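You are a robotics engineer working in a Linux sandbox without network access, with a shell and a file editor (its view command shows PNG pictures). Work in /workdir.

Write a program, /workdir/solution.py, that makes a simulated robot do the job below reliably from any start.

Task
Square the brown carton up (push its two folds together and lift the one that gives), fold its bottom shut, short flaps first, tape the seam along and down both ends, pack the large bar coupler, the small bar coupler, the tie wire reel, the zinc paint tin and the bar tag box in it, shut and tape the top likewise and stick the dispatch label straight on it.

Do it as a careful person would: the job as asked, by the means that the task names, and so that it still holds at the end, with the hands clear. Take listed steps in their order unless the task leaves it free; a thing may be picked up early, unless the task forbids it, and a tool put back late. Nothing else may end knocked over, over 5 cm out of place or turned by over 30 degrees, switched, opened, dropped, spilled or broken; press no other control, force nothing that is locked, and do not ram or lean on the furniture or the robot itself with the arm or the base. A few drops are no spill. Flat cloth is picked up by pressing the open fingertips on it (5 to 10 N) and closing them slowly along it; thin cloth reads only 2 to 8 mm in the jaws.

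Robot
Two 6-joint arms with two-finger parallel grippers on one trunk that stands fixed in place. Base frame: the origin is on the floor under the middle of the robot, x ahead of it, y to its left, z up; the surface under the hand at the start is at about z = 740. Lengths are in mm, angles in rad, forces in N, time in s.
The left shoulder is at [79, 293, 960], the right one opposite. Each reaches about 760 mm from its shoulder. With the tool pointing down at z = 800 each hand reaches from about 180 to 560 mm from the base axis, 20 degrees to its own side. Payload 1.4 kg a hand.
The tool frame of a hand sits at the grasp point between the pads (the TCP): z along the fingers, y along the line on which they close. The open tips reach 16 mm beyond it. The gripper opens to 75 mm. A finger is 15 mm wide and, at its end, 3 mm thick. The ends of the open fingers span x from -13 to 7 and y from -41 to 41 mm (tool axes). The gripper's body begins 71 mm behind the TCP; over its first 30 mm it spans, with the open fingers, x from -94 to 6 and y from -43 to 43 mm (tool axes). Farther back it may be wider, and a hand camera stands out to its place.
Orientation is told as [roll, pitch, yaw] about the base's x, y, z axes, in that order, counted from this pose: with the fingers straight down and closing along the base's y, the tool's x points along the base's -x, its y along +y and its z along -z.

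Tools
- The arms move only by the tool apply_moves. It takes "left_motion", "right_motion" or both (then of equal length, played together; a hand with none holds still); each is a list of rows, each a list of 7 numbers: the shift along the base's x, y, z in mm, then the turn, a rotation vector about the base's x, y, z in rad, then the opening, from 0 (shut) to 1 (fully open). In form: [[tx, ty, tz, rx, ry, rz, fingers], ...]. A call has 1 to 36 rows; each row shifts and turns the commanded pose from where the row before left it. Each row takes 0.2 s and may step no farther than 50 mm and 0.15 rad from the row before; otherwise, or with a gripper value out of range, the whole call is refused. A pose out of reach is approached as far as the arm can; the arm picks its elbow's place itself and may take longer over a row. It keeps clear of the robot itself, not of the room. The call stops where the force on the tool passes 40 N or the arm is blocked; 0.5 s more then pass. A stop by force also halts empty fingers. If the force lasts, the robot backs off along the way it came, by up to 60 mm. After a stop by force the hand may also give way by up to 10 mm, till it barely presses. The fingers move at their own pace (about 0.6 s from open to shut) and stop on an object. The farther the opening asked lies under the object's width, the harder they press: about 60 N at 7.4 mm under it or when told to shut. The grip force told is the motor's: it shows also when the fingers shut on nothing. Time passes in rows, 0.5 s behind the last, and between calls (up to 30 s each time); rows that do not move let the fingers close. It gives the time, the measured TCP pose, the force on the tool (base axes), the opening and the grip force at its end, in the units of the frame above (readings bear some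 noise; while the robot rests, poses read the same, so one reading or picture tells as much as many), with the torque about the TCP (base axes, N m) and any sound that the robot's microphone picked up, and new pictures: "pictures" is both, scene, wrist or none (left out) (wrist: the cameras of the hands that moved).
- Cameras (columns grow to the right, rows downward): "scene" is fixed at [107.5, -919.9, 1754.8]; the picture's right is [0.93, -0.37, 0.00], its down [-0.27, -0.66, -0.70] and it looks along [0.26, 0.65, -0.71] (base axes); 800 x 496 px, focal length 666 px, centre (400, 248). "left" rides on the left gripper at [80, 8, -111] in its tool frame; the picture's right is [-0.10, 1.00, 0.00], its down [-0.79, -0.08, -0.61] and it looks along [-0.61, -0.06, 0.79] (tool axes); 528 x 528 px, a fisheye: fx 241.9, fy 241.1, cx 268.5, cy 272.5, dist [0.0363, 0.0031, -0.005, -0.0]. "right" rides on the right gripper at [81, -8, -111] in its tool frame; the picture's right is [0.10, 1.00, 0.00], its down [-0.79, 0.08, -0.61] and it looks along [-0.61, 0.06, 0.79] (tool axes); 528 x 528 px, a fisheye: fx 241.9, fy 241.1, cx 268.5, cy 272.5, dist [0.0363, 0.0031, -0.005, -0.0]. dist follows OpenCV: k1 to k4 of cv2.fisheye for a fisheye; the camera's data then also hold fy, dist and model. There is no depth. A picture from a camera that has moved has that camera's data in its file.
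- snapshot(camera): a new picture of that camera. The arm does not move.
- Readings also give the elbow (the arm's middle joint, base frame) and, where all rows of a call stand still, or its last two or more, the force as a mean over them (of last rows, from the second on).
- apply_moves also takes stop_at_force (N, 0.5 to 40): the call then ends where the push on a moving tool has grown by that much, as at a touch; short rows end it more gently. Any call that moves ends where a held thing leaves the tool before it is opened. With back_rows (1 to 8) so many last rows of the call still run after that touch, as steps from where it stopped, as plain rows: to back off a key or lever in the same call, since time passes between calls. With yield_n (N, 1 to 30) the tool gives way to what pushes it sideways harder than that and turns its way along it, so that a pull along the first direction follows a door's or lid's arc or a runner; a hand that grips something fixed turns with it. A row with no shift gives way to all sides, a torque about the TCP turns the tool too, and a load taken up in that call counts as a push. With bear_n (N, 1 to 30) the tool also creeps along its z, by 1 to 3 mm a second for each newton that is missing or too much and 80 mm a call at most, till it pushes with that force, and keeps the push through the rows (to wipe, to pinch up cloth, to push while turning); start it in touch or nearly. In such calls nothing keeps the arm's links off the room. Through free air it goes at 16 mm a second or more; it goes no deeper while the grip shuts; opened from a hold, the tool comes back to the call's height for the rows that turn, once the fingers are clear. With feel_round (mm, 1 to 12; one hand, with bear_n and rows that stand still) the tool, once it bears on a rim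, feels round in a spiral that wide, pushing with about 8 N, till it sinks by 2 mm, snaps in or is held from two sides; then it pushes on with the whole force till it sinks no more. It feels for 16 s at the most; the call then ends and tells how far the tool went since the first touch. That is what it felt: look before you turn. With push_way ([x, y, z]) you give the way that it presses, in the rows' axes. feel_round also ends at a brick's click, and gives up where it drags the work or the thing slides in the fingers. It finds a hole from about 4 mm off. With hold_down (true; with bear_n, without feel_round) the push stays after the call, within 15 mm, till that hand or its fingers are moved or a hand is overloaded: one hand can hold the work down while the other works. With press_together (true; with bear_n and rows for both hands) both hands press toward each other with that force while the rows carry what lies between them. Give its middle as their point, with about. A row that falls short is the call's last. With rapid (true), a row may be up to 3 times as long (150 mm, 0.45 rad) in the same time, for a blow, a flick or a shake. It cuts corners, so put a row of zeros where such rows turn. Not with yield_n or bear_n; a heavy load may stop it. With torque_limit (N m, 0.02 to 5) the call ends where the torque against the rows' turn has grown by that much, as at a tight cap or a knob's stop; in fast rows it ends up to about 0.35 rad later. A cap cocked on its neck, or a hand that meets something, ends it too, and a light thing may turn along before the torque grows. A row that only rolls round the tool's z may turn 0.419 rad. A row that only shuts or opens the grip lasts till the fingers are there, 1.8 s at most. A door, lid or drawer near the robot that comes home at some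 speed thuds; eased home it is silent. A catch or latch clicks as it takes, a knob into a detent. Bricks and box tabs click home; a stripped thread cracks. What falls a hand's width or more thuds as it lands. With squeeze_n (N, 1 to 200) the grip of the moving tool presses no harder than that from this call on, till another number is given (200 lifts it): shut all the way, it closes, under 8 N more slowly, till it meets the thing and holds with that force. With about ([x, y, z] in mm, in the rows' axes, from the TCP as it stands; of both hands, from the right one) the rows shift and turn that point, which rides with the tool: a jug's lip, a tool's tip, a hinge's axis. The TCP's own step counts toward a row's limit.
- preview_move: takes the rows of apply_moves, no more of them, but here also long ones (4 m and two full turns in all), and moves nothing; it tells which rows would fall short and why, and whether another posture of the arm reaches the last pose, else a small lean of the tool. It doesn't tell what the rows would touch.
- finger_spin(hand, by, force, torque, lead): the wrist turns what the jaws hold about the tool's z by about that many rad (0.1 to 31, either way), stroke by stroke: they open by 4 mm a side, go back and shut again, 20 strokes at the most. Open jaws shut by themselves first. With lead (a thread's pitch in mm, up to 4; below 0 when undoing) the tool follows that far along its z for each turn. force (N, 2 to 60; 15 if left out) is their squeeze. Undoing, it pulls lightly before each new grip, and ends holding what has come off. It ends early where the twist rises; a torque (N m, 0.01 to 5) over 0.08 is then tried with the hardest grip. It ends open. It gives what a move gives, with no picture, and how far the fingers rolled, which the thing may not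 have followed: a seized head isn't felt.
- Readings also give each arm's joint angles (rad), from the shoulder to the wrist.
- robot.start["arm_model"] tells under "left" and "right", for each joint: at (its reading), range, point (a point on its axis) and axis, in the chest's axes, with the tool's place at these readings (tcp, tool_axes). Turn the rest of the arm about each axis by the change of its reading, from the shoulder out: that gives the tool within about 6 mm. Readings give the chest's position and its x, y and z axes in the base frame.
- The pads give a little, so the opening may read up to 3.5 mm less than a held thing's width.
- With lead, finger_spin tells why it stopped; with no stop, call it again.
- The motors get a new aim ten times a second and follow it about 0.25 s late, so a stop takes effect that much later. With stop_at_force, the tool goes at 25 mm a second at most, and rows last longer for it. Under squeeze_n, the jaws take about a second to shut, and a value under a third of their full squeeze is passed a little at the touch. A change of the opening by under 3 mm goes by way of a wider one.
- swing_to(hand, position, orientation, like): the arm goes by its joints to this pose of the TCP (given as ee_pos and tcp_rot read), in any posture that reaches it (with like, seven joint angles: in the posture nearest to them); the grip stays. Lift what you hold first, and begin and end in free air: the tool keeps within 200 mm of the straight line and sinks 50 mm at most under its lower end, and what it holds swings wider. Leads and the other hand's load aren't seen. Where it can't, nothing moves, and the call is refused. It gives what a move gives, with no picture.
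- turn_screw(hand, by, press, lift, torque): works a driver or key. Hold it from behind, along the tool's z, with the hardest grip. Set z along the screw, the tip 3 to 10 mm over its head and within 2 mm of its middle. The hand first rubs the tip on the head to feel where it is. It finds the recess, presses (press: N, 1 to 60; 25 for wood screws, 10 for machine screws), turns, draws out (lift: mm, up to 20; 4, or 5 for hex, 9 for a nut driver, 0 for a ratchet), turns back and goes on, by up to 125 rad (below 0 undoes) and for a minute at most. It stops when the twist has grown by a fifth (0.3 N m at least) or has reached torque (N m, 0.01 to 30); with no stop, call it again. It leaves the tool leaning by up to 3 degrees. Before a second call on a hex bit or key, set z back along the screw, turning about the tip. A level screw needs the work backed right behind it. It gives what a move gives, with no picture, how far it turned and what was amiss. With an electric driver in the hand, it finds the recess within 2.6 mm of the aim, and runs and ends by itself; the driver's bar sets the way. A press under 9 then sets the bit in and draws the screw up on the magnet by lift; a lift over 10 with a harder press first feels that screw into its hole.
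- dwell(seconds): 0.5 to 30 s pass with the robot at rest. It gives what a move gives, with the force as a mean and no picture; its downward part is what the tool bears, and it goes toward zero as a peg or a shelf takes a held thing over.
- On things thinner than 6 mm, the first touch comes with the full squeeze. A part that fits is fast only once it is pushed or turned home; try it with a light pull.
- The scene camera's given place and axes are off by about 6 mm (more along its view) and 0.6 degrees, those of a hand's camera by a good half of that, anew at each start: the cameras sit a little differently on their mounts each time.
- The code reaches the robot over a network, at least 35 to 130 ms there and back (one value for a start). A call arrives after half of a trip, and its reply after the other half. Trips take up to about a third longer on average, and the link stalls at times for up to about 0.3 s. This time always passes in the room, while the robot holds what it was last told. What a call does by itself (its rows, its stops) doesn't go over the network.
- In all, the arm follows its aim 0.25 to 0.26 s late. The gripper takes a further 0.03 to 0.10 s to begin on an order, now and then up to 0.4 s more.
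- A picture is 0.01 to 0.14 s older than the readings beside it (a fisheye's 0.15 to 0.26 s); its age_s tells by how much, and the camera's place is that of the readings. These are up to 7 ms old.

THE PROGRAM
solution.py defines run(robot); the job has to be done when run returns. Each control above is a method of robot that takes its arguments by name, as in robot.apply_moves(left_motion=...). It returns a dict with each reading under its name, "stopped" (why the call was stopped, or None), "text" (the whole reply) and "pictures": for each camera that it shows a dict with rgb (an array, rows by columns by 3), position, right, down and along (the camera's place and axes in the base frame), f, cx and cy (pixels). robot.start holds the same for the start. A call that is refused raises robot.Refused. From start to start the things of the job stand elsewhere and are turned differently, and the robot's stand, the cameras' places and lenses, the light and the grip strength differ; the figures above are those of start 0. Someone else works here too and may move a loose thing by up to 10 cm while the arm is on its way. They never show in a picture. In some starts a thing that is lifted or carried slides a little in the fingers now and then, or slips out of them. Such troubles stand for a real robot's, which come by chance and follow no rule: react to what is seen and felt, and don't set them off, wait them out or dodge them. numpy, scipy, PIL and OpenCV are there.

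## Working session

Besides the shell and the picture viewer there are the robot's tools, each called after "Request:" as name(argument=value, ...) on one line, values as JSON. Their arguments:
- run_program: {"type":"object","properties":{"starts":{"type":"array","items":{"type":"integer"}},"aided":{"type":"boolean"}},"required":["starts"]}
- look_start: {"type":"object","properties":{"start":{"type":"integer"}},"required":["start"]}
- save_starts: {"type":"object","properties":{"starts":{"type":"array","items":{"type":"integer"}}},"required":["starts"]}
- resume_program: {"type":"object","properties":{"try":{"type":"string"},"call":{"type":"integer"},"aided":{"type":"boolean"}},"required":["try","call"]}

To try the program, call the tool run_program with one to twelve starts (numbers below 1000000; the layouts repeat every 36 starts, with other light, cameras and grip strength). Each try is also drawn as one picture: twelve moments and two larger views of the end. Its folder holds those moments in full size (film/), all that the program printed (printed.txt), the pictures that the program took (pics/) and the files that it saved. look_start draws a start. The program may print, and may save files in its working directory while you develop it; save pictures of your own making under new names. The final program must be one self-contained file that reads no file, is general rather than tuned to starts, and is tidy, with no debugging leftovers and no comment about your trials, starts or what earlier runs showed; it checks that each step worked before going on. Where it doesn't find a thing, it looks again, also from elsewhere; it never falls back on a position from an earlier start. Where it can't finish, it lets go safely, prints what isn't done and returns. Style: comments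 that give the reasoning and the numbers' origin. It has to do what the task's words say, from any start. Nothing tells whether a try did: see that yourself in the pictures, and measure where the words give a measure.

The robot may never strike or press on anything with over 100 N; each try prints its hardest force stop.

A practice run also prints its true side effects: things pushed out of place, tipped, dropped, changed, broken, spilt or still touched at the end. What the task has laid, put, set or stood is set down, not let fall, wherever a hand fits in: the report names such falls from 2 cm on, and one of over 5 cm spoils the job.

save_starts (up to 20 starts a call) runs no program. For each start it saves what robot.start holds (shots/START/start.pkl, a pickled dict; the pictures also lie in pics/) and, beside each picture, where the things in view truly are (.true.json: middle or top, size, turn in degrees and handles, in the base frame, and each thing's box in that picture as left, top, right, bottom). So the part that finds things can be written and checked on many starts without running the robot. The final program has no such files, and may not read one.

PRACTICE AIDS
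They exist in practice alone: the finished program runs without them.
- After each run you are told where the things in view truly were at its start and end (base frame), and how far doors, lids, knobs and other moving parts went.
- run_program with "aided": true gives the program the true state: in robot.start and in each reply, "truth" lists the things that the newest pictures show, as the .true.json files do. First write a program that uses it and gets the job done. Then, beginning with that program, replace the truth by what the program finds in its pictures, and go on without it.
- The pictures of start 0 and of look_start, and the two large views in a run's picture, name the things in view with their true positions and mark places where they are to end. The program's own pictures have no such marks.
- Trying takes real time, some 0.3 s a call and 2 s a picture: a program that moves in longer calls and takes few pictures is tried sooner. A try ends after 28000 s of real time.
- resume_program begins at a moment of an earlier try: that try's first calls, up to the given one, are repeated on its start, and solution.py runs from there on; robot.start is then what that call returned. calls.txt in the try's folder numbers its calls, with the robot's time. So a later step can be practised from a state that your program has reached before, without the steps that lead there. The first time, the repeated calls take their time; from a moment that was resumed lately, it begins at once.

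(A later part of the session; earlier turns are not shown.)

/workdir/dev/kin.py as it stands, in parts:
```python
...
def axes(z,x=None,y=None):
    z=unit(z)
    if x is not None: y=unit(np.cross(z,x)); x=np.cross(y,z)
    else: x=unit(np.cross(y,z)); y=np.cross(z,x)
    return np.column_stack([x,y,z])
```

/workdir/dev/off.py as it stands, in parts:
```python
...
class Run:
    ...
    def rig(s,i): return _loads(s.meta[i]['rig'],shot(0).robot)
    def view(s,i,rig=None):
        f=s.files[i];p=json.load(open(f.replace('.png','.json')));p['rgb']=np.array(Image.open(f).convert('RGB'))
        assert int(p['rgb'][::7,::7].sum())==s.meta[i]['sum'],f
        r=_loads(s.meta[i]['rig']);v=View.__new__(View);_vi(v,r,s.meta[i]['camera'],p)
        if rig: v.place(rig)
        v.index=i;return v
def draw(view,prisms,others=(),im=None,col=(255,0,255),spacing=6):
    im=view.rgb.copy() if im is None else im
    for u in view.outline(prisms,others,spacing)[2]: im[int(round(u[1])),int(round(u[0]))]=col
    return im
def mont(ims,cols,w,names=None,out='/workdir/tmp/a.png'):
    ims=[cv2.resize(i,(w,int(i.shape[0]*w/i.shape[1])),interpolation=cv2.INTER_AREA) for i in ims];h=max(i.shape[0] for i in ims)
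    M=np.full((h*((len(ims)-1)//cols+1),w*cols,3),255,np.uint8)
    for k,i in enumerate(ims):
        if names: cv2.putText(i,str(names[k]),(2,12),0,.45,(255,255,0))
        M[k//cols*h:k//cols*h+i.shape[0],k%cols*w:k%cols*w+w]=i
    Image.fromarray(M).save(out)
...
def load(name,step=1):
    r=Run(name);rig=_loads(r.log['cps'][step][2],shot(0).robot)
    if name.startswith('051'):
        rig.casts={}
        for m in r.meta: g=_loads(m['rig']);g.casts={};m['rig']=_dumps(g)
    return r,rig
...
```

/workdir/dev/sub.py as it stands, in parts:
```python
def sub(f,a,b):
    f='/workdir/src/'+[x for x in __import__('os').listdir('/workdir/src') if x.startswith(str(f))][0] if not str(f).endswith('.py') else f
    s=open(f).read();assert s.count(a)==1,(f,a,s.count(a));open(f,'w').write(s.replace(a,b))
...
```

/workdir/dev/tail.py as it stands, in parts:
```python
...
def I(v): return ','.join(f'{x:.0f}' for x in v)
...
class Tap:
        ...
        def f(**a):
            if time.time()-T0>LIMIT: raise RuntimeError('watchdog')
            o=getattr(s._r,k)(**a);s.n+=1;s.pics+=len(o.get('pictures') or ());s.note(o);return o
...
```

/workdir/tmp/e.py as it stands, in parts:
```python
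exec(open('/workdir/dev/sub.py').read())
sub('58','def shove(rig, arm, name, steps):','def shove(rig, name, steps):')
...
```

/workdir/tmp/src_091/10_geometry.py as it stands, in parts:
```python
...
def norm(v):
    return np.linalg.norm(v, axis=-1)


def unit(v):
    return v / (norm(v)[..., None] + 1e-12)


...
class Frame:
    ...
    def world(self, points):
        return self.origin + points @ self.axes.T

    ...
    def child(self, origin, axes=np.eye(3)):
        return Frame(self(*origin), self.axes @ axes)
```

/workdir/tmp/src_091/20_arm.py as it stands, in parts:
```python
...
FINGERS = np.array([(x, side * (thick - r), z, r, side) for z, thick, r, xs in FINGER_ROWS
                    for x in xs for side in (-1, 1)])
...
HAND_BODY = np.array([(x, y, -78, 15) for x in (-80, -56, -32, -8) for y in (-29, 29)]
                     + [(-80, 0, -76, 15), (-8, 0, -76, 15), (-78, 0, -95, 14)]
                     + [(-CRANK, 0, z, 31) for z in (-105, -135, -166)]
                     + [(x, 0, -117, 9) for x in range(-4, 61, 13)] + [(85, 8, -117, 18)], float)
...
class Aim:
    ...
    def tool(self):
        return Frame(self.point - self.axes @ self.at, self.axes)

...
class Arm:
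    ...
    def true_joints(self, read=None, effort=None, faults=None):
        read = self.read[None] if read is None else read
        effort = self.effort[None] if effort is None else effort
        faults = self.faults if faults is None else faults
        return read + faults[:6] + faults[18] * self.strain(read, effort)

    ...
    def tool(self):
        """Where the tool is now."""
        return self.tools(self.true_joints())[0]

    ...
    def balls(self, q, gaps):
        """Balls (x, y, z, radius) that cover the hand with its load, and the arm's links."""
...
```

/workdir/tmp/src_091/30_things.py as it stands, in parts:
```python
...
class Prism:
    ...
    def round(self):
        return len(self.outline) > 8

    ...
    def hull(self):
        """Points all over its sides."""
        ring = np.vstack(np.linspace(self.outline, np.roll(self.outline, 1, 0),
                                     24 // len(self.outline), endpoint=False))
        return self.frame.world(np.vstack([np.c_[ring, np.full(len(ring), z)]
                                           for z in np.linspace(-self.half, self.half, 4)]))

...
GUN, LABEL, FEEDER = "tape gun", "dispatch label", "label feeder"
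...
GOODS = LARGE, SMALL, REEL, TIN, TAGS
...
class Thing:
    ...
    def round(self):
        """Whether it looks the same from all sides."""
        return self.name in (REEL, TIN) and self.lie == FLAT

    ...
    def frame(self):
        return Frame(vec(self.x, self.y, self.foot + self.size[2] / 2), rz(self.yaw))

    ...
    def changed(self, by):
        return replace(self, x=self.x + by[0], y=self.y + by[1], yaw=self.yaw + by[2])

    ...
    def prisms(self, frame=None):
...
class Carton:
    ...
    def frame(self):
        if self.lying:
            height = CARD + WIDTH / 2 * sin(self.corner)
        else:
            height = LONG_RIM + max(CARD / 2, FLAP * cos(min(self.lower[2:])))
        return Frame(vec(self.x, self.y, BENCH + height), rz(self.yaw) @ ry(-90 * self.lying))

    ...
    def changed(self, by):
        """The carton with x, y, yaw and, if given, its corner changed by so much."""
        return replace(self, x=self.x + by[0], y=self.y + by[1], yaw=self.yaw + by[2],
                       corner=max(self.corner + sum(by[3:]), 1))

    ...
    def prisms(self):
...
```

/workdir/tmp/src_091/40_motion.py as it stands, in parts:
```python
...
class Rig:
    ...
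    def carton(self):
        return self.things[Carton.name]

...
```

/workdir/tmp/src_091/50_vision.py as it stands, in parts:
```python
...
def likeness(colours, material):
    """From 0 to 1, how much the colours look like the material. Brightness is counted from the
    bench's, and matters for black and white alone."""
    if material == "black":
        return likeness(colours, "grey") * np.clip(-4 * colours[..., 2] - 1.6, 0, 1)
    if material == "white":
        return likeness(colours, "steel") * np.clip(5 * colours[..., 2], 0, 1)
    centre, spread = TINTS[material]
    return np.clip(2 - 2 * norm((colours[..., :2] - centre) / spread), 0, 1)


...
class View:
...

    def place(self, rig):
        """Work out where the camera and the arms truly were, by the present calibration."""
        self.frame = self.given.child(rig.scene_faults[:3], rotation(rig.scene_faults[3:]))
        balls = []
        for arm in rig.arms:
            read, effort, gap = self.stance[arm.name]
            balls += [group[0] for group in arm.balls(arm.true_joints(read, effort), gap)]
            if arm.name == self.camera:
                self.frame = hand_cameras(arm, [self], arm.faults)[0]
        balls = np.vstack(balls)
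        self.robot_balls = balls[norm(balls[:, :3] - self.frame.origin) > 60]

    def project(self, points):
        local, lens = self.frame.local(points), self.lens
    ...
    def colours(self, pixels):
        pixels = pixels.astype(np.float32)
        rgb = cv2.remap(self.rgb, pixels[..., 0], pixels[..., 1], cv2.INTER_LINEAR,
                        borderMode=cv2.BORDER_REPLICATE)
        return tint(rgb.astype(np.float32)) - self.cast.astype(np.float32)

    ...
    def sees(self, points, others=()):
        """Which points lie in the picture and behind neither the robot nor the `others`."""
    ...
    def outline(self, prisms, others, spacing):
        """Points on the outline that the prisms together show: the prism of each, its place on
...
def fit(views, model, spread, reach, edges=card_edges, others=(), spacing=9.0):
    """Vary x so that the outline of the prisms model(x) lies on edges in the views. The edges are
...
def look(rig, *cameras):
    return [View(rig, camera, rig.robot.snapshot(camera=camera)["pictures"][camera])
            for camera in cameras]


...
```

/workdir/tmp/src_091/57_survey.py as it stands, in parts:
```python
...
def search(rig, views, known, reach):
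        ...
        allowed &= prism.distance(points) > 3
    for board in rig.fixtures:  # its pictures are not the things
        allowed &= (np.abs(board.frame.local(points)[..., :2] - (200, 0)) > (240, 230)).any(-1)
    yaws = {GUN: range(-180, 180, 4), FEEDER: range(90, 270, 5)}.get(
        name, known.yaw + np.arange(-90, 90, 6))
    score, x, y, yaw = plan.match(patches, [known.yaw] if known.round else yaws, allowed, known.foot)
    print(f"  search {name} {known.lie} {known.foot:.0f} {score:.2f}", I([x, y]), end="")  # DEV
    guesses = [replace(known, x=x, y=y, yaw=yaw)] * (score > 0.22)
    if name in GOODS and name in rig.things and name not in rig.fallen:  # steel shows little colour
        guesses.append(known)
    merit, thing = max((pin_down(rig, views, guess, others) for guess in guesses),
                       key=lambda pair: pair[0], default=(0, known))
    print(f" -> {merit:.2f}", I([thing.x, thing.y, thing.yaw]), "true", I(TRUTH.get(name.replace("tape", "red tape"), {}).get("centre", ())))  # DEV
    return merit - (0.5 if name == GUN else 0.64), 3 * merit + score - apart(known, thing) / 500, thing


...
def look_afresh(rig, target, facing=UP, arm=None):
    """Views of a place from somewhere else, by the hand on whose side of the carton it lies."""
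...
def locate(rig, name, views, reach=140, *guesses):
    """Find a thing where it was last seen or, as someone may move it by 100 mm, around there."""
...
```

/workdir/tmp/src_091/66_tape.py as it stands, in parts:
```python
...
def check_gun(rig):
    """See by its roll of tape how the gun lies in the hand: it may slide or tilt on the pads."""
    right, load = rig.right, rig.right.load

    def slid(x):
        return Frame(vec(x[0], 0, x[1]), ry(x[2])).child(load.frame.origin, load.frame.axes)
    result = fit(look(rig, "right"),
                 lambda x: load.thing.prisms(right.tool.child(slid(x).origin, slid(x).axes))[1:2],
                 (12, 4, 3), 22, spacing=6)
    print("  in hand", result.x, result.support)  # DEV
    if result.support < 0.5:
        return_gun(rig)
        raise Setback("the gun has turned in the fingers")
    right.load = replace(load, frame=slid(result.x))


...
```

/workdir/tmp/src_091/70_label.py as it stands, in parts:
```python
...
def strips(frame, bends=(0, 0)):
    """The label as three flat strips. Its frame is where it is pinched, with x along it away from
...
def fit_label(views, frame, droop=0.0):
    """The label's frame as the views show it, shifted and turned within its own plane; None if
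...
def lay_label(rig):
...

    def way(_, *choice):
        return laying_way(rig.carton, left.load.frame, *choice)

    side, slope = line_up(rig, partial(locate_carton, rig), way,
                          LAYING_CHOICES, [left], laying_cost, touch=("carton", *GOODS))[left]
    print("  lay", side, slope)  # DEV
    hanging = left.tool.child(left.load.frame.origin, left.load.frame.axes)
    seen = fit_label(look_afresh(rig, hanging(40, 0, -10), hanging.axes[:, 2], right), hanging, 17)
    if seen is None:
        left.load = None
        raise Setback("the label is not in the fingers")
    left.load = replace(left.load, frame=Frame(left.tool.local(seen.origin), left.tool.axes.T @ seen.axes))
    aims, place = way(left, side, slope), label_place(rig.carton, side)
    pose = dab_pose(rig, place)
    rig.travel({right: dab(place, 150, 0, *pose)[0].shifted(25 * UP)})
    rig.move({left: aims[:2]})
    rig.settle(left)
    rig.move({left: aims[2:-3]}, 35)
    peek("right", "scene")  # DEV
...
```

```bash
cd /workdir; sed -n '/== 13/,/== 14/p' runs/091_start52/out.txt | cut -c1-130 | grep search | head -18; echo; sed -n '/== 12/,/== 13/p' runs/091_start42/out.txt | cut -c1-330 | grep -v "match\|truth" | head -14; echo; sed -n '/== 12/,/SETBACK/p' runs/091_start39/out.txt | grep "search"; grep -h "roller\|in hand\|steady" runs/091_start52/out.txt runs/091_start37/out.txt | tr '\n' ' '; cat tmp/vw.py | cut -c1-200; cat dev/sh.py | cut -c1-200; python3 tmp/vw.py 091_start45 575 580;python3 tmp/vw.py 091_start52 545 575; python3 tmp/vw.py 091_start42 440 456
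```

```text
  search label feeder 0 740 0.32 639,69 -> 0.31 639,69,180 true 681,70,777
  search label feeder 0 740 0.12 689,114 -> 0.00 684,69,180 true 681,70,777
  search label feeder 0 740 0.13 769,-96 -> 0.00 684,69,180 true 681,70,777
  search label feeder 0 740 0.21 694,79 -> 0.00 684,69,180 true 681,70,777
  search label feeder 0 740 0.20 1005,364 -> 0.00 684,69,180 true 681,70,777
  search label feeder 0 740 0.25 1005,364 -> 0.20 1003,355,182 true 681,70,777
  search label feeder 0 740 0.25 1005,364 -> 0.20 1002,355,181 true 681,70,777
  search label feeder 0 740 0.30 644,64 -> 0.37 644,65,180 true 681,70,777
  search label feeder 0 740 0.10 769,-41 -> 0.00 684,69,180 true 681,70,777
  search label feeder 0 740 0.22 694,109 -> 0.00 684,69,180 true 681,70,777
  search label feeder 0 740 0.14 769,-101 -> 0.00 684,69,180 true 681,70,777
  search label feeder 0 740 0.20 1005,364 -> 0.00 684,69,180 true 681,70,777
  search label feeder 0 740 0.26 1005,364 -> 0.20 1003,355,182 true 681,70,777
  search label feeder 0 740 0.25 1005,364 -> 0.20 1002,355,182 true 681,70,777
  search label feeder 0 740 0.37 659,64 -> 1.00 681,65,180 true 681,70,777

== 12 tape the top call 415 t 778.9 pics 153 cpu 126 wall 1361
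  long near (6, 82)
  search tape gun 0 740 0.61 481,-507 -> 0.50 485,-506,20 true 556,-460,769
  search tape gun 0 740 0.68 476,-512 -> 0.79 472,-513,22 true 556,-460,769
  gun 18
  grasp tape gun 21.8 of 20
  shut (30, 45)
  in hand [11.3  1.5 -0.6] 0.4117647058823529
   ** 451 stopped in row 2 (right hand): the force on the tool passed its limit at 40 N (the readings are from after the stop); the commanded pose is now the measured one {'stopped in row 2 (right hand)': 'the force on the tool passed its limit at 40 N (the readings are from after the stop); the commanded pose is now the measure
tape the top: stopped in row 2 (right hand): the force on the tool passed its limit at 40 N (the readings are from after the stop); the commanded pose is now the measured one
SETBACK 451 stopped in row 2 (right hand): the force on the tool passed its limit at 40 N (the readings are from after the stop); the commanded pose is now the measured one ['tape:2703', 'run_gun:2679', 'check_gun:2607', 'return_gun:2629', 'lay_gun:2621', 'put:1790', 'release:858', 'grip:844', 'send:792', 'heed:809']
 451  l at 454,-107,933 lag 0,0,0 0,0,0 F -0,0,-0 gap 74.8
 451  r at 530,-537,739 lag 0,0,0 0,0,0 F 1,0,1 gap 47.9
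   ** 458 stopped in row 9 (right hand): the held thing left the tool; the commanded pose is now the measured one {'heard': 'thud', 'stopped in row 9 (right hand)': 'the held thing left the tool; the commanded pose is now the measured one'}

  search tape gun 0 740 0.60 333,-515 -> 0.50 336,-514,16 true 408,-471,769
  search tape gun 0 740 0.53 323,-515 -> 0.96 322,-516,17 true 408,-471,769
  search tape gun 0 740 0.59 333,-515 -> 0.51 335,-514,16 true 408,-471,769
  search tape gun 0 740 0.52 323,-515 -> 0.95 322,-516,17 true 408,-471,769
  in hand [ 3.9 -3.2  0.8] 0.825   steady 22 -5,25,-49,57,-58   roller -3,-140,6   roller 0,-111,69   roller -1,-73,65   roller -1,139,43   roller -0,171,19   in hand [ 1.  -4.   0.6] 0.8292682926829268   steady 14 -6,26,-49,53,-62   roller 1,-141,9   roller 0,-110,69   roller -1,-78,63   roller -0,138,42   roller -0,171,18   in hand [ 1.4 -0.4  0.9] 0.8205128205128205   steady 16 -28,41,-46,54,-43   roller -1,-141,6   roller -1,-109,69   roller 3,-74,66   roller 0,139,41   roller -1,170,18   in hand [ 0.4 -0.6  0. ] 0.8292682926829268   steady 4 -7,42,-33,47,-45   roller -1,-141,7   roller -0,-108,70   roller 1,-76,67   roller -0,139,41   roller -1,172,18 import sys,pickle
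L=pickle.load(open(f'/workdir/runs/{sys.argv[1]}/log.pkl','rb'));a,b=map(int,sys.argv[2:4])
print(sys.argv[1],[(i,m['camera'][0],m['call']) for i,m in enumerate(L['views']) if a<=m['call']<=b])
# sh.py run width cols view... | cA-B[cams] for calls
exec(open('/workdir/dev/off.py').read())
r=Run(sys.argv[1]);ids=[]
for a in sys.argv[4:]:
    m=re.match(r'c(\d+)-(\d+)([lrs]*)',a)
    ids+=[i for i,v in enumerate(r.meta) if int(m[1])<=v['call']<=int(m[2]) and v['camera'][0] in (m[3] or 'lrs')] if m else [int(a)]
mont([np.array(Image.open(r.files[i]).convert('RGB')) for i in ids],int(sys.argv[3]),int(sys.argv[2]),[f"{i}@{r.meta[i]['call']}" for i in ids])
091_start45 [(182, 'l', 575), (183, 's', 576), (184, 'r', 578), (185, 's', 579), (186, 'l', 580)]
091_start52 [(158, 'r', 545), (159, 's', 546), (160, 'l', 548), (161, 's', 549), (162, 'l', 551), (163, 's', 552), (164, 'l', 554), (165, 'l', 556), (166, 's', 557), (167, 'l', 559), (168, 's', 560), (169, 'l', 562), (170, 's', 563), (171, 'l', 565), (172, 's', 566), (173, 'l', 568), (174, 's', 569), (175, 'l', 571), (176, 's', 572), (177, 'l', 574), (178, 's', 575)]
091_start42 [(164, 'l', 443), (165, 's', 444), (166, 'r', 445), (167, 'l', 452), (168, 'r', 453), (169, 's', 454)]
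```

```bash
cd /workdir; cat > tmp/t.py <<'E'
exec(open('/workdir/dev/off.py').read())
ims=[];ns=[]
for n,ids in(('091_start45',(182,184)),('091_start52',(164,165,167,169)),('091_start42',(166,169))):
    r=Run(n)
    for i in ids:
        v=r.view(i);rig=r.rig(i);im=v.rgb.copy()
        if '52' in n: im=draw(v,rig.things[FEEDER].prisms()[1:]);print(i,v.cast,v.colours(v.project(rig.things[FEEDER].frame.world(np.array([[(40,30,38),(-40,0,38),(-10,-30,38),(0,120,-37)]])))).round(2).tolist())
        if i==166 and '42' in n: l=rig.right.load;im=draw(v,l.thing.prisms(rig.right.tool.child(l.frame.origin,l.frame.axes))[1:2])
        ims.append(im);ns.append(f'{n[-2:]}:{i}')
mont(ims,4,340,ns)
E
python3 tmp/t.py; sed -n 120,260p src/50_vision.py; grep -n "def vantages" -A22 src/55_calibrate.py
```

```text
164 [0.1 0.  5.1] [[[-0.09000000357627869, -0.0, 0.47999998927116394], [-0.14000000059604645, 0.029999999329447746, -0.5899999737739563], [-0.05000000074505806, 0.0, 0.46000000834465027], [-0.07000000029802322, 0.009999999776482582, 0.05999999865889549]]]
165 [0.1 0.  5.2] [[[-0.14000000059604645, -0.019999999552965164, 0.3799999952316284], [-0.12999999523162842, -0.009999999776482582, -0.6100000143051147], [-0.12999999523162842, -0.019999999552965164, 0.3700000047683716], [-0.07999999821186066, 0.029999999329447746, 0.009999999776482582]]]
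167 [0.1 0.  5.2] [[[-0.14000000059604645, -0.019999999552965164, 0.4099999964237213], [-0.14000000059604645, -0.009999999776482582, -0.5699999928474426], [-0.09000000357627869, -0.009999999776482582, 0.25999999046325684], [-0.07000000029802322, 0.029999999329447746, 0.029999999329447746]]]
169 [0.1 0.  5.1] [[[-0.07000000029802322, 0.019999999552965164, 0.4699999988079071], [-0.10999999940395355, -0.009999999776482582, -0.5899999737739563], [-0.05999999865889549, 0.009999999776482582, 0.44999998807907104], [-0.10000000149011612, 0.009999999776482582, -0.5199999809265137]]]
        centres = self.robot_balls[:, :3] - self.frame.origin
        along = rays @ centres.T
        seen &= ~((norm(centres) ** 2 - along ** 2 < (1.1 * self.robot_balls[:, 3] + 3) ** 2)
                  & (along > 0) & (along < depth[..., None])).any(-1)
        for prism in (*others, *TRUNK):
            seen &= ray_hits(prism, self.frame.origin, rays) > depth
        return seen

    def outline(self, prisms, others, spacing):
        """Points on the outline that the prisms together show: the prism of each, its place on
        that prism, its pixel and the outward direction in the picture."""
        owners, spots, points, outward = [], [], [], []
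        for index, prism in enumerate(prisms):
            eye = prism.frame.local(self.frame.origin)
            local, edges = stretches(prism, eye, spacing, np.not_equal)
            normal = unit(np.cross(edges, local - eye))
            normal *= np.sign((normal * local).sum(1))[:, None]
            owners.append(np.full(len(local), index))
            spots.append(local)
            points.append(prism.frame.world(local))
            outward.append(normal @ prism.frame.axes.T)
        owners, spots, points, outward = map(np.concatenate, (owners, spots, points, outward))
        keep = self.sees(points, others)
        pixel_size = norm(points - self.frame.origin)[:, None] / self.lens["f"]
        for prism, pixels in itertools.product(prisms, (0.7, 3.0)):
            keep[keep] = np.isinf(ray_hits(
                prism, self.frame.origin,
                (points + pixels * pixel_size * outward - self.frame.origin)[keep]))
        pixels = self.project(points[keep])
        return (owners[keep], spots[keep], pixels,
                unit(self.project((points + outward)[keep]) - pixels))


def card_edges(colours):
    """How much each profile (a row of colours, half a pixel apart) steps from card to other."""
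    warmth = np.clip(colours[..., 0], -0.15, 0.6)
    inside = np.roll(gaussian_filter1d(warmth, 2, axis=1), 5, 1) > 0.28
    return -gaussian_filter1d(warmth, 2, axis=1, order=1) * inside / 0.018


def paper_edges(colours):
    """The same from white to darker or warmer. The outermost step alone counts, not the print."""
    white = colours[..., 2] - np.abs(colours[..., 0])
    white = np.maximum.accumulate(white[:, ::-1], axis=1)[:, ::-1]
    return -gaussian_filter1d(white, 1.6, axis=1, order=1) / 0.025


def any_edges(colours):
    """The same for a step of any kind. Steps of tint count more, as shadows make none."""
    return norm(gaussian_filter1d(colours, 1.6, axis=1, order=1) * vec(2, 3, 1)) / 0.025


def robust_step(residuals, x, spread, scale):
    """One Gauss-Newton step with Cauchy weights and a prior of `spread` around zero.
    It returns the new x and the information that the residuals alone hold."""
    base = residuals(x)
    slopes = np.stack([(residuals(x + d) - base) / d.sum() for d in np.diag(spread * 1e-3)], -1)
    step, information = np.zeros(len(x)), np.zeros((len(x), len(x)))
    for _ in range(4):
        weights = 1 / (1 + ((base + slopes @ step) / scale) ** 2)
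        information = slopes.T @ (weights[:, None] * slopes)
        step = -np.linalg.solve(information + np.diag(spread ** -2.0),
                                slopes.T @ (weights * base) + x / spread ** 2)
    return x + step, information


@dataclass(frozen=True)
class Fit:
    x: np.ndarray
    information: np.ndarray
    support: float  # the share of the outline that lies on an edge in the pictures
    count: int  # of so many points in all


def fit(views, model, spread, reach, edges=card_edges, others=(), spacing=9.0):
    """Vary x so that the outline of the prisms model(x) lies on edges in the views. The edges are
    looked for within `reach` mm at first, then ever more narrowly."""
    spread = np.array(spread, float)
    x, information, hits = np.zeros(len(spread)), np.zeros((len(spread),) * 2), np.zeros(0)
    for width in np.geomspace(reach, 2.5, 3 + int(2 * math.log2(reach / 2.5))):
        prisms, matches, hits = model(x), [], []
        for view in views:
            owners, spots, pixels, normals = view.outline(prisms, others, spacing)
            if not len(owners):
                continue
            span = max(2.0, width * view.lens["f"] / norm(prisms[0].frame.local(view.frame.origin)))
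            offsets = np.arange(-math.ceil(span) - 4, math.ceil(span) + 4.1, 0.5)
            strength = edges(view.colours(pixels[:, None] + offsets[:, None] * normals[:, None]))
            peak = (strength > np.roll(strength, 1, 1)) & (strength >= np.roll(strength, -1, 1))
            merit = np.minimum(strength, 3) * peak * (1 - 0.5 * (offsets / span) ** 2)
            pick = (merit * (np.abs(offsets) <= span)).argmax(1)
            before, at, after = (strength[np.arange(len(pick)), pick + i] for i in (-1, 0, 1))
            found = (at > 1) & (pick > 0)
            offset = offsets[pick] + 0.25 * (after - before) / (2 * at - before - after + 1e-6)
            matches.append((view, owners[found], spots[found], normals[found] * 2 / span,
                            (pixels + offset[:, None] * normals)[found]))
            hits.append(found & (np.abs(offset) < span))
        hits = np.concatenate(hits + [[]])
        if hits.sum() < 6:
            break

        def residuals(trial):
            frames = [prism.frame for prism in model(trial)]
            origins, axes = np.array([f.origin for f in frames]), np.array([f.axes for f in frames])
            return np.concatenate([
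                ((v.project(origins[own] + (axes[own] @ on[..., None])[..., 0]) - edge) * n).sum(1)
                for v, own, on, n, edge in matches])
        x, information = robust_step(residuals, x, spread, 0.6)
    return Fit(x, information, hits.sum() / max(len(hits), 20), len(hits))


def edge_points(view, prism, length, shown):
    """Five points on each stretch of the prism's edges (see stretches)."""
    centres, spans = stretches(prism, prism.frame.local(view.frame.origin), length, shown)
    return prism.frame.world(centres[:, None] + np.linspace(-0.4, 0.4, 5)[:, None] * spans[:, None])


def sharpness(view, points, aside=0.0):
    """From 0 to 1, how plain a step of colour lies on each stretch, or so many pixels aside of it.
    Averaged along a stretch, even steel on the grey bench stands out of the grain."""
    pixels = view.project(points)
    across = unit(pixels[..., 4:, :] - pixels[..., :1, :])[..., ::-1] * vec(1, -1)
    # These weights answer to a step but not to the even slope of a shadow.
    steps = sum(weight * view.colours((pixels + (aside + offset) * across).reshape(len(points), -1, 2))
                for offset, weight in ((-3.6, 0.5), (-1.2, -1.5), (1.2, 1.5), (3.6, -0.5)))
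    return 1 - 1 / (1 + (norm(steps.reshape(points.shape).mean(-2)) / 0.06) ** 1.5)


def snap(rig, view, good, others):
    """Shift and turn a good until its edges lie on steps of colour in the view. It returns how
    plain the steps are and the change of x, y and yaw."""
    middle, edges = good.frame.origin, edge_points(view, good.prisms()[0], 14, np.logical_or)
    points = edges[view.sees(edges, others).all(1)] - middle
    if len(points) < 0.55 * len(edges):
        return 0.0, ZERO

    def merits(changes):
        return sharpness(view, middle + points @ about(2, -np.radians(changes[:, None, 2]))
                         + changes[:, None, None] * vec(1, 1, 0)).mean(1)

    spread = vec(12, 12, 18 * (not good.round))
82:def vantages(rig, arm, target, berth, aside=0):
83-    """Random aims, with their joint angles, from which the hand's camera sees the target. Given
84-    `aside`, they lie so far to the arm's own side of it, which keeps the two arms apart."""
85-    draw, aims = rig.random.uniform, []
86-    for _ in range(1500):
87-        axes = pointing(-arm.side * draw(-50, 100), draw(15, 90), draw(-150, 150))
88-        near = target + vec(draw(-100, 100), arm.side * draw(aside - 110, 170), draw(0, 100))
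89-        aim = Aim(near - draw(110, 300) * axes[:, 2], axes, arm.aim.gap if arm.load else 0)
90-        # The fingers hide what lies far to their side of the camera's view.
91-        sight_line = unit(aim.tool.local(target) - HAND_BODY[-1, :3])
92-        if (abs(sight_line[1]) < 0.5 and -0.3 < sight_line[0] < 0.15
93-                and (not aside or arm.side * (aim.point - target)[1] > aside)):
94-            aims.append(aim)
95-    q, spare = arm.solve(aims)
96-    good = np.flatnonzero(spare > 0.2)
97-    good = good[rig.gauge(arm, beside=not aside)(q[good], 0) > berth] if len(good) else good
98-    if not len(good):
99-        raise Setback(f"the {arm.name} camera cannot get a view")
100-    return [aims[i] for i in good], q[good]
101-
102-
103-def tour(rig, arm, count, berth):
104-    """Views of the carton with joint angles as unlike as can be: only then can the offsets of the
```

View /workdir/tmp/a.png

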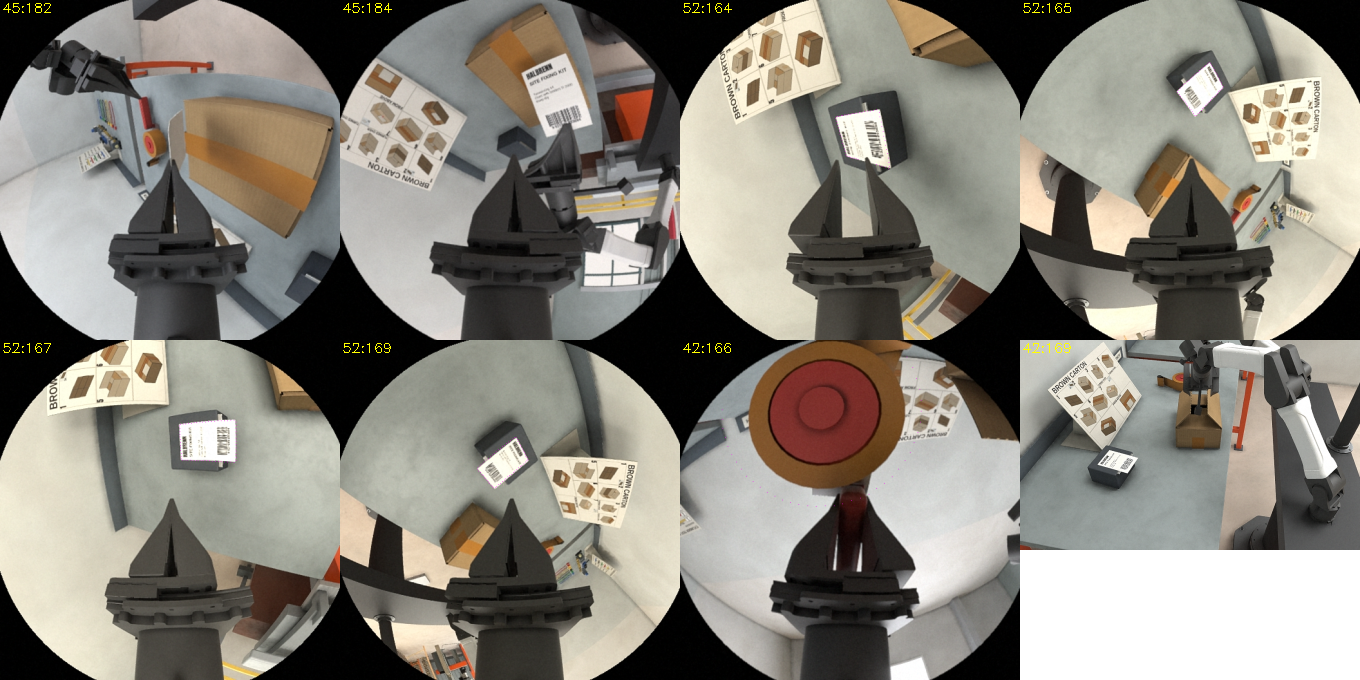

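```bash
cd /workdir; grep -n "def balls" -A26 src/20_arm.py; cat > tmp/t.py <<'E'
exec(open('/workdir/dev/off.py').read())
r=Run('091_start45');v=r.view(184);s=r.view(185);rig=r.rig(184);left=rig.left
h=left.tool.child(left.load.frame.origin,left.load.frame.axes)
P=strips(h,(17,4));pts=np.vstack([p.hull()[:24] for p in P])
print(v.sees(pts).mean(),s.sees(pts).mean(),len(v.outline(P,(),4)[0]),len(s.outline(P,(),4)[0]))
c=v.robot_balls[:,:3]-v.frame.origin;rays=unit(pts-v.frame.origin);al=rays@c.T
hit=((norm(c)**2-al**2<(1.1*v.robot_balls[:,3]+3)**2)&(al>0)&(al<norm(pts-v.frame.origin)[:,None])).mean(0)
print([(i,I(v.robot_balls[i]),round(hit[i],2)) for i in np.argsort(-hit)[:6]],len(hit),I(v.frame.origin))
E
python3 tmp/t.py; grep -h "  label" runs/09*/out.txt runs/089*/out.txt | cut -c1-75 | awk 'NR%2==1' | head -20
```

```text
226:    def balls(self, q, gaps):
227-        """Balls (x, y, z, radius) that cover the hand with its load, and the arm's links."""
228-        posture, footing = Posture(self.side, q), self.footing()
229-        parts = [FINGERS[:, :4], HAND_BODY * vec(1, self.side, 1, 1)]
230-        hand = np.tile(np.vstack(parts + ([self.load.balls] if self.load else [])), (len(q), 1, 1))
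231-        hand[:, :len(FINGERS), 1] += np.reshape(gaps, (-1, 1)) / 2 * FINGERS[:, 4]
232-        hand[..., :3] = posture.tcp[:, None] + hand[..., :3] @ np.swapaxes(posture.axes, 1, 2)
233-        links = [(posture.shoulder + s * (posture.elbow - posture.shoulder), 46)
234-                 for s in (0, 0.2, 0.4, 0.6, 0.8, 1)]
235-        links += [(posture.forearm_root + s * (posture.wrist - posture.forearm_root), 38)
236-                  for s in (0, 0.2, 0.4, 0.6, 0.8, 1)]
237-        links += [(posture.knuckle + posture.wrist_axes @ ball[:3], ball[3]) for ball in WRIST_MOTOR]
238-        links += [(posture.lead_loop, 46)]
239-        links = np.stack([np.c_[centre, np.full(len(q), r)] for centre, r in links], 1)
240-        for group in (hand, links):
241-            group[..., :3] = footing.world(group[..., :3])
242-        return hand, links
0.1527777777777778 0.0 5 0
[(np.int64(107), '442,-177,927,10', np.float64(0.08)), (np.int64(58), '438,-135,969,10', np.float64(0.07)), (np.int64(79), '440,-153,956,10', np.float64(0.07)), (np.int64(101), '382,-182,927,10', np.float64(0.07)), (np.int64(86), '441,-164,945,10', np.float64(0.07)), (np.int64(72), '439,-147,961,10', np.float64(0.06))] 220 385,-333,1124
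  label [ 3.3 -1.   0.3 -3.3 -1.8] 0.95 42 387,-185,937 11 {'centre': [389.
  label [-0.4  2.1  0.9 -2.8 -1.4] 1.00 40 421,-162,938 7 {'centre': [422.0
  label [ 4.5 -4.2 -1.2 -0.1 -1.5] 0.98 58 413,-173,936 5 {'centre': [409.0
  label [ 4.9 -2.   1.8 -0.  -0.2] 0.90 39 414,-172,937 8 {'centre': [424.0
  label [ 1.   2.9  0.6 -6.9 -0.3] 1.00 56 425,-167,940 8 {'centre': [431.0
  label [-0.8  3.3  1.6 -2.2 -0.3] 0.88 25 435,-180,938 5 {'centre': [433.0
  label [0. 0. 0. 0. 0.] 0.25 5 411,-177,940 4 {'centre': [411.0, -174.0, 9
  label [1.4 1.  0.5 0.  0. ] 1.00 196 417,-142,844 7 {'centre': [417.0, -1
  label [ 1.6  0.  -1.5 -0.  -0. ] 1.00 196 409,-148,844 7 {'centre': [399.
  label [-0.9 -1.4  0.3  0.   0. ] 1.00 188 406,-142,844 7 {'centre': [404.
  label [-0.4  1.4 -1.2 -0.  -0. ] 1.00 139 416,-139,844 4 {'centre': [417.
  label [-0.   1.3  0.2 -0.  -0. ] 1.00 161 419,-140,844 8 {'centre': [423.
  label [-3.   2.9 -0.5  0.   0. ] 1.00 181 413,-128,844 6 {'centre': [420.
  label [-2.2  1.7 -0.3 -0.   0. ] 0.99 151 415,-139,844 5 {'centre': [414.
  label [ 0.8 -1.8 -0.   0.   0. ] 1.00 97 426,-141,844 4 {'centre': [421.0
  label [ 1.  -0.2 -1.  -0.  -0. ] 1.00 196 419,-141,844 5 {'centre': [423.
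  label [ 1.3  7.2  0.4 -0.  -0. ] 1.00 99 419,-145,844 7 {'centre': [411.0
  label [ 1.8 -1.2  0.1 -0.  -0. ] 0.83 173 417,-143,844 7 {'centre': [407.
  label [-0.3  3.3 -0.4 -0.  -0. ] 1.00 196 423,-142,844 7 {'centre': [419.
```

```bash
cd /workdir; python3 - <<'E'
exec(open('/workdir/dev/sub.py').read())
sub(50,'''    def place(self, rig):
        """Work out where the camera and the arms truly were, by the present calibration."""''','''    def place(self, rig, loads_hide=True):
        """Work out where the camera and the arms truly were, by the present calibration."""''')
sub(50,'''            balls += [group[0] for group in arm.balls(arm.true_joints(read, effort), gap)]
''','''            hand, links = arm.balls(arm.true_joints(read, effort), gap)
            balls += [hand[0, :None if loads_hide else len(FINGERS) + len(HAND_BODY)], links[0]]
''')
sub(50,'''        self.robot_balls = balls[norm(balls[:, :3] - self.frame.origin) > 60]
''','''        self.robot_balls = balls[norm(balls[:, :3] - self.frame.origin) > 60]
        return self
''')
sub(50,'''        return likeness(colours, "steel") * np.clip(5 * colours[..., 2], 0, 1)
''','''        return np.maximum(likeness(colours, "steel") * np.clip(5 * colours[..., 2], 0, 1),
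                          likeness(colours, "grey") * np.clip(6 * colours[..., 2] - 1, 0, 1))
''')
sub(57,'''    if name in GOODS and name in rig.things and name not in rig.fallen:  # steel shows little colour
        guesses.append(known)
''','''    if name == GUN:  # along its length, its colours tell its place only roughly
        guesses = [guess.changed(by * guess.frame.axes[:, 0]) for guess in guesses for by in (0, -12, 12)]
    if name in rig.things and name not in rig.fallen:  # steel shows little colour
        guesses.append(known)
''')
sub(70,'''    seen = fit_label(look_afresh(rig, hanging(40, 0, -10), hanging.axes[:, 2], right), hanging, 17)
    if seen is None:
        left.load = None
''','''    for droop in (17, 17, 10, 25, 17):
        views = look_afresh(rig, hanging(40, 0, -10), hanging.axes[:, 2], right)
        seen = fit_label([view.place(rig, loads_hide=False) for view in views], hanging, droop)
        if seen:
            break
    else:
        locate(rig, FEEDER, views)  # there is one label: open the fingers only if it is still there
        left.load = None
''')
sub(66,'''    result = fit(look(rig, "right"),
''','''    result = fit([view.place(rig, loads_hide=False) for view in look(rig, "right")],
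''')
E
cat > dev/tapelen.py <<'E'
exec(open('/workdir/dev/off.py').read())
for d in sorted(glob.glob(f'/workdir/runs/{sys.argv[1]}*')):
    n=os.path.basename(d)
    if not os.path.exists(d+'/log.pkl'): continue
    r=Run(n);o=[]
    for step in (4,12):
        if step+1 not in r.log['cps']: continue
        end=r.log['cps'][step+1][1]
        for cam,sg in(('right',-1),('left',1)):
            ids=[i for i,m in enumerate(r.meta) if m['camera'] in(cam,'scene') and end-12<=m['call']<=end][::-1];res='-'
            for i in sorted(ids,key=lambda i:r.meta[i]['camera']=='scene'):
                v=r.view(i);f=r.rig(i).carton.frame;z=np.arange(48,-50,-2.)
                P=f.world(np.array([[(x,sg*123.5,k) for k in z] for x in(0,-50,50)]))
                if unit(v.frame.origin-P[0,10])@f.axes[:,1]*sg<0.3 or not v.sees(P[0]).all(): continue
                w=v.colours(v.project(P))[...,0];t=gaussian_filter1d(w[0]-w[1:].mean(0),1)>0.17;t[:3]=True
                res='%d'%(52-z[np.argmin(t)] if not t.all() else 104);break
            o.append(res)
    print(n,*o,end=' | ',flush=True)
E
python3 dev/tapelen.py 091 > tmp/o1.txt & python3 dev/tapelen.py 089; wait; echo; cat tmp/o1.txt; grep -n "^def look" -A12 src/50_vision.py src/55_calibrate.py | head -20; sed -n '/^class Frame/,/^def /p' src/10_geometry.py
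```

```text
089_start16 60 64 | 089_start2 62 64 104 104 | 089_start23 60 62 104 104 | 089_start27 - 62 104 42 | 089_start28 60 64 | 089_start29 | 089_start30 60 66 104 46 | 089_start31 64 40 104 42 | 089_start32 62 62 104 104 | 089_start33 62 60 104 104 | 089_start34 64 42 104 44 | 089_start35 60 62 104 104 | 
091_start37 60 64 104 104 | 091_start39 66 64 104 42 | 091_start40 62 64 104 104 | 091_start41 58 64 104 104 | 091_start42 62 62 104 104 | 091_start43 64 44 104 42 | 091_start44 | 091_start45 62 20 104 104 | 091_start46 - 62 104 104 | 091_start47 58 62 104 104 | 091_start52 62 42 104 40 | 091_start54 | src/50_vision.py:278:def look(rig, *cameras):
src/50_vision.py-279-    return [View(rig, camera, rig.robot.snapshot(camera=camera)["pictures"][camera])
src/50_vision.py-280-            for camera in cameras]
src/50_vision.py-281-
src/50_vision.py-282-
src/50_vision.py-283-def nearest(views, point, count):
src/50_vision.py-284-    """The views that show the place best."""
src/50_vision.py-285-    return sorted(views, key=lambda view: (not view.sees(point[None])[0],
src/50_vision.py-286-                                           norm(view.frame.origin - point) / view.lens["f"]))[:count]
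src/50_vision.py-287-
src/50_vision.py-288-
src/50_vision.py-289-class Plan:
src/50_vision.py-290-    """A grid over the bench, onto which views are laid as if seen from above."""
class Frame:
    origin: np.ndarray
    axes: np.ndarray

    def __call__(self, x, y, z):
        return self.origin + self.axes @ vec(x, y, z)

    def world(self, points):
        return self.origin + points @ self.axes.T

    def local(self, points):
        return (points - self.origin) @ self.axes

    def child(self, origin, axes=np.eye(3)):
        return Frame(self(*origin), self.axes @ axes)
```

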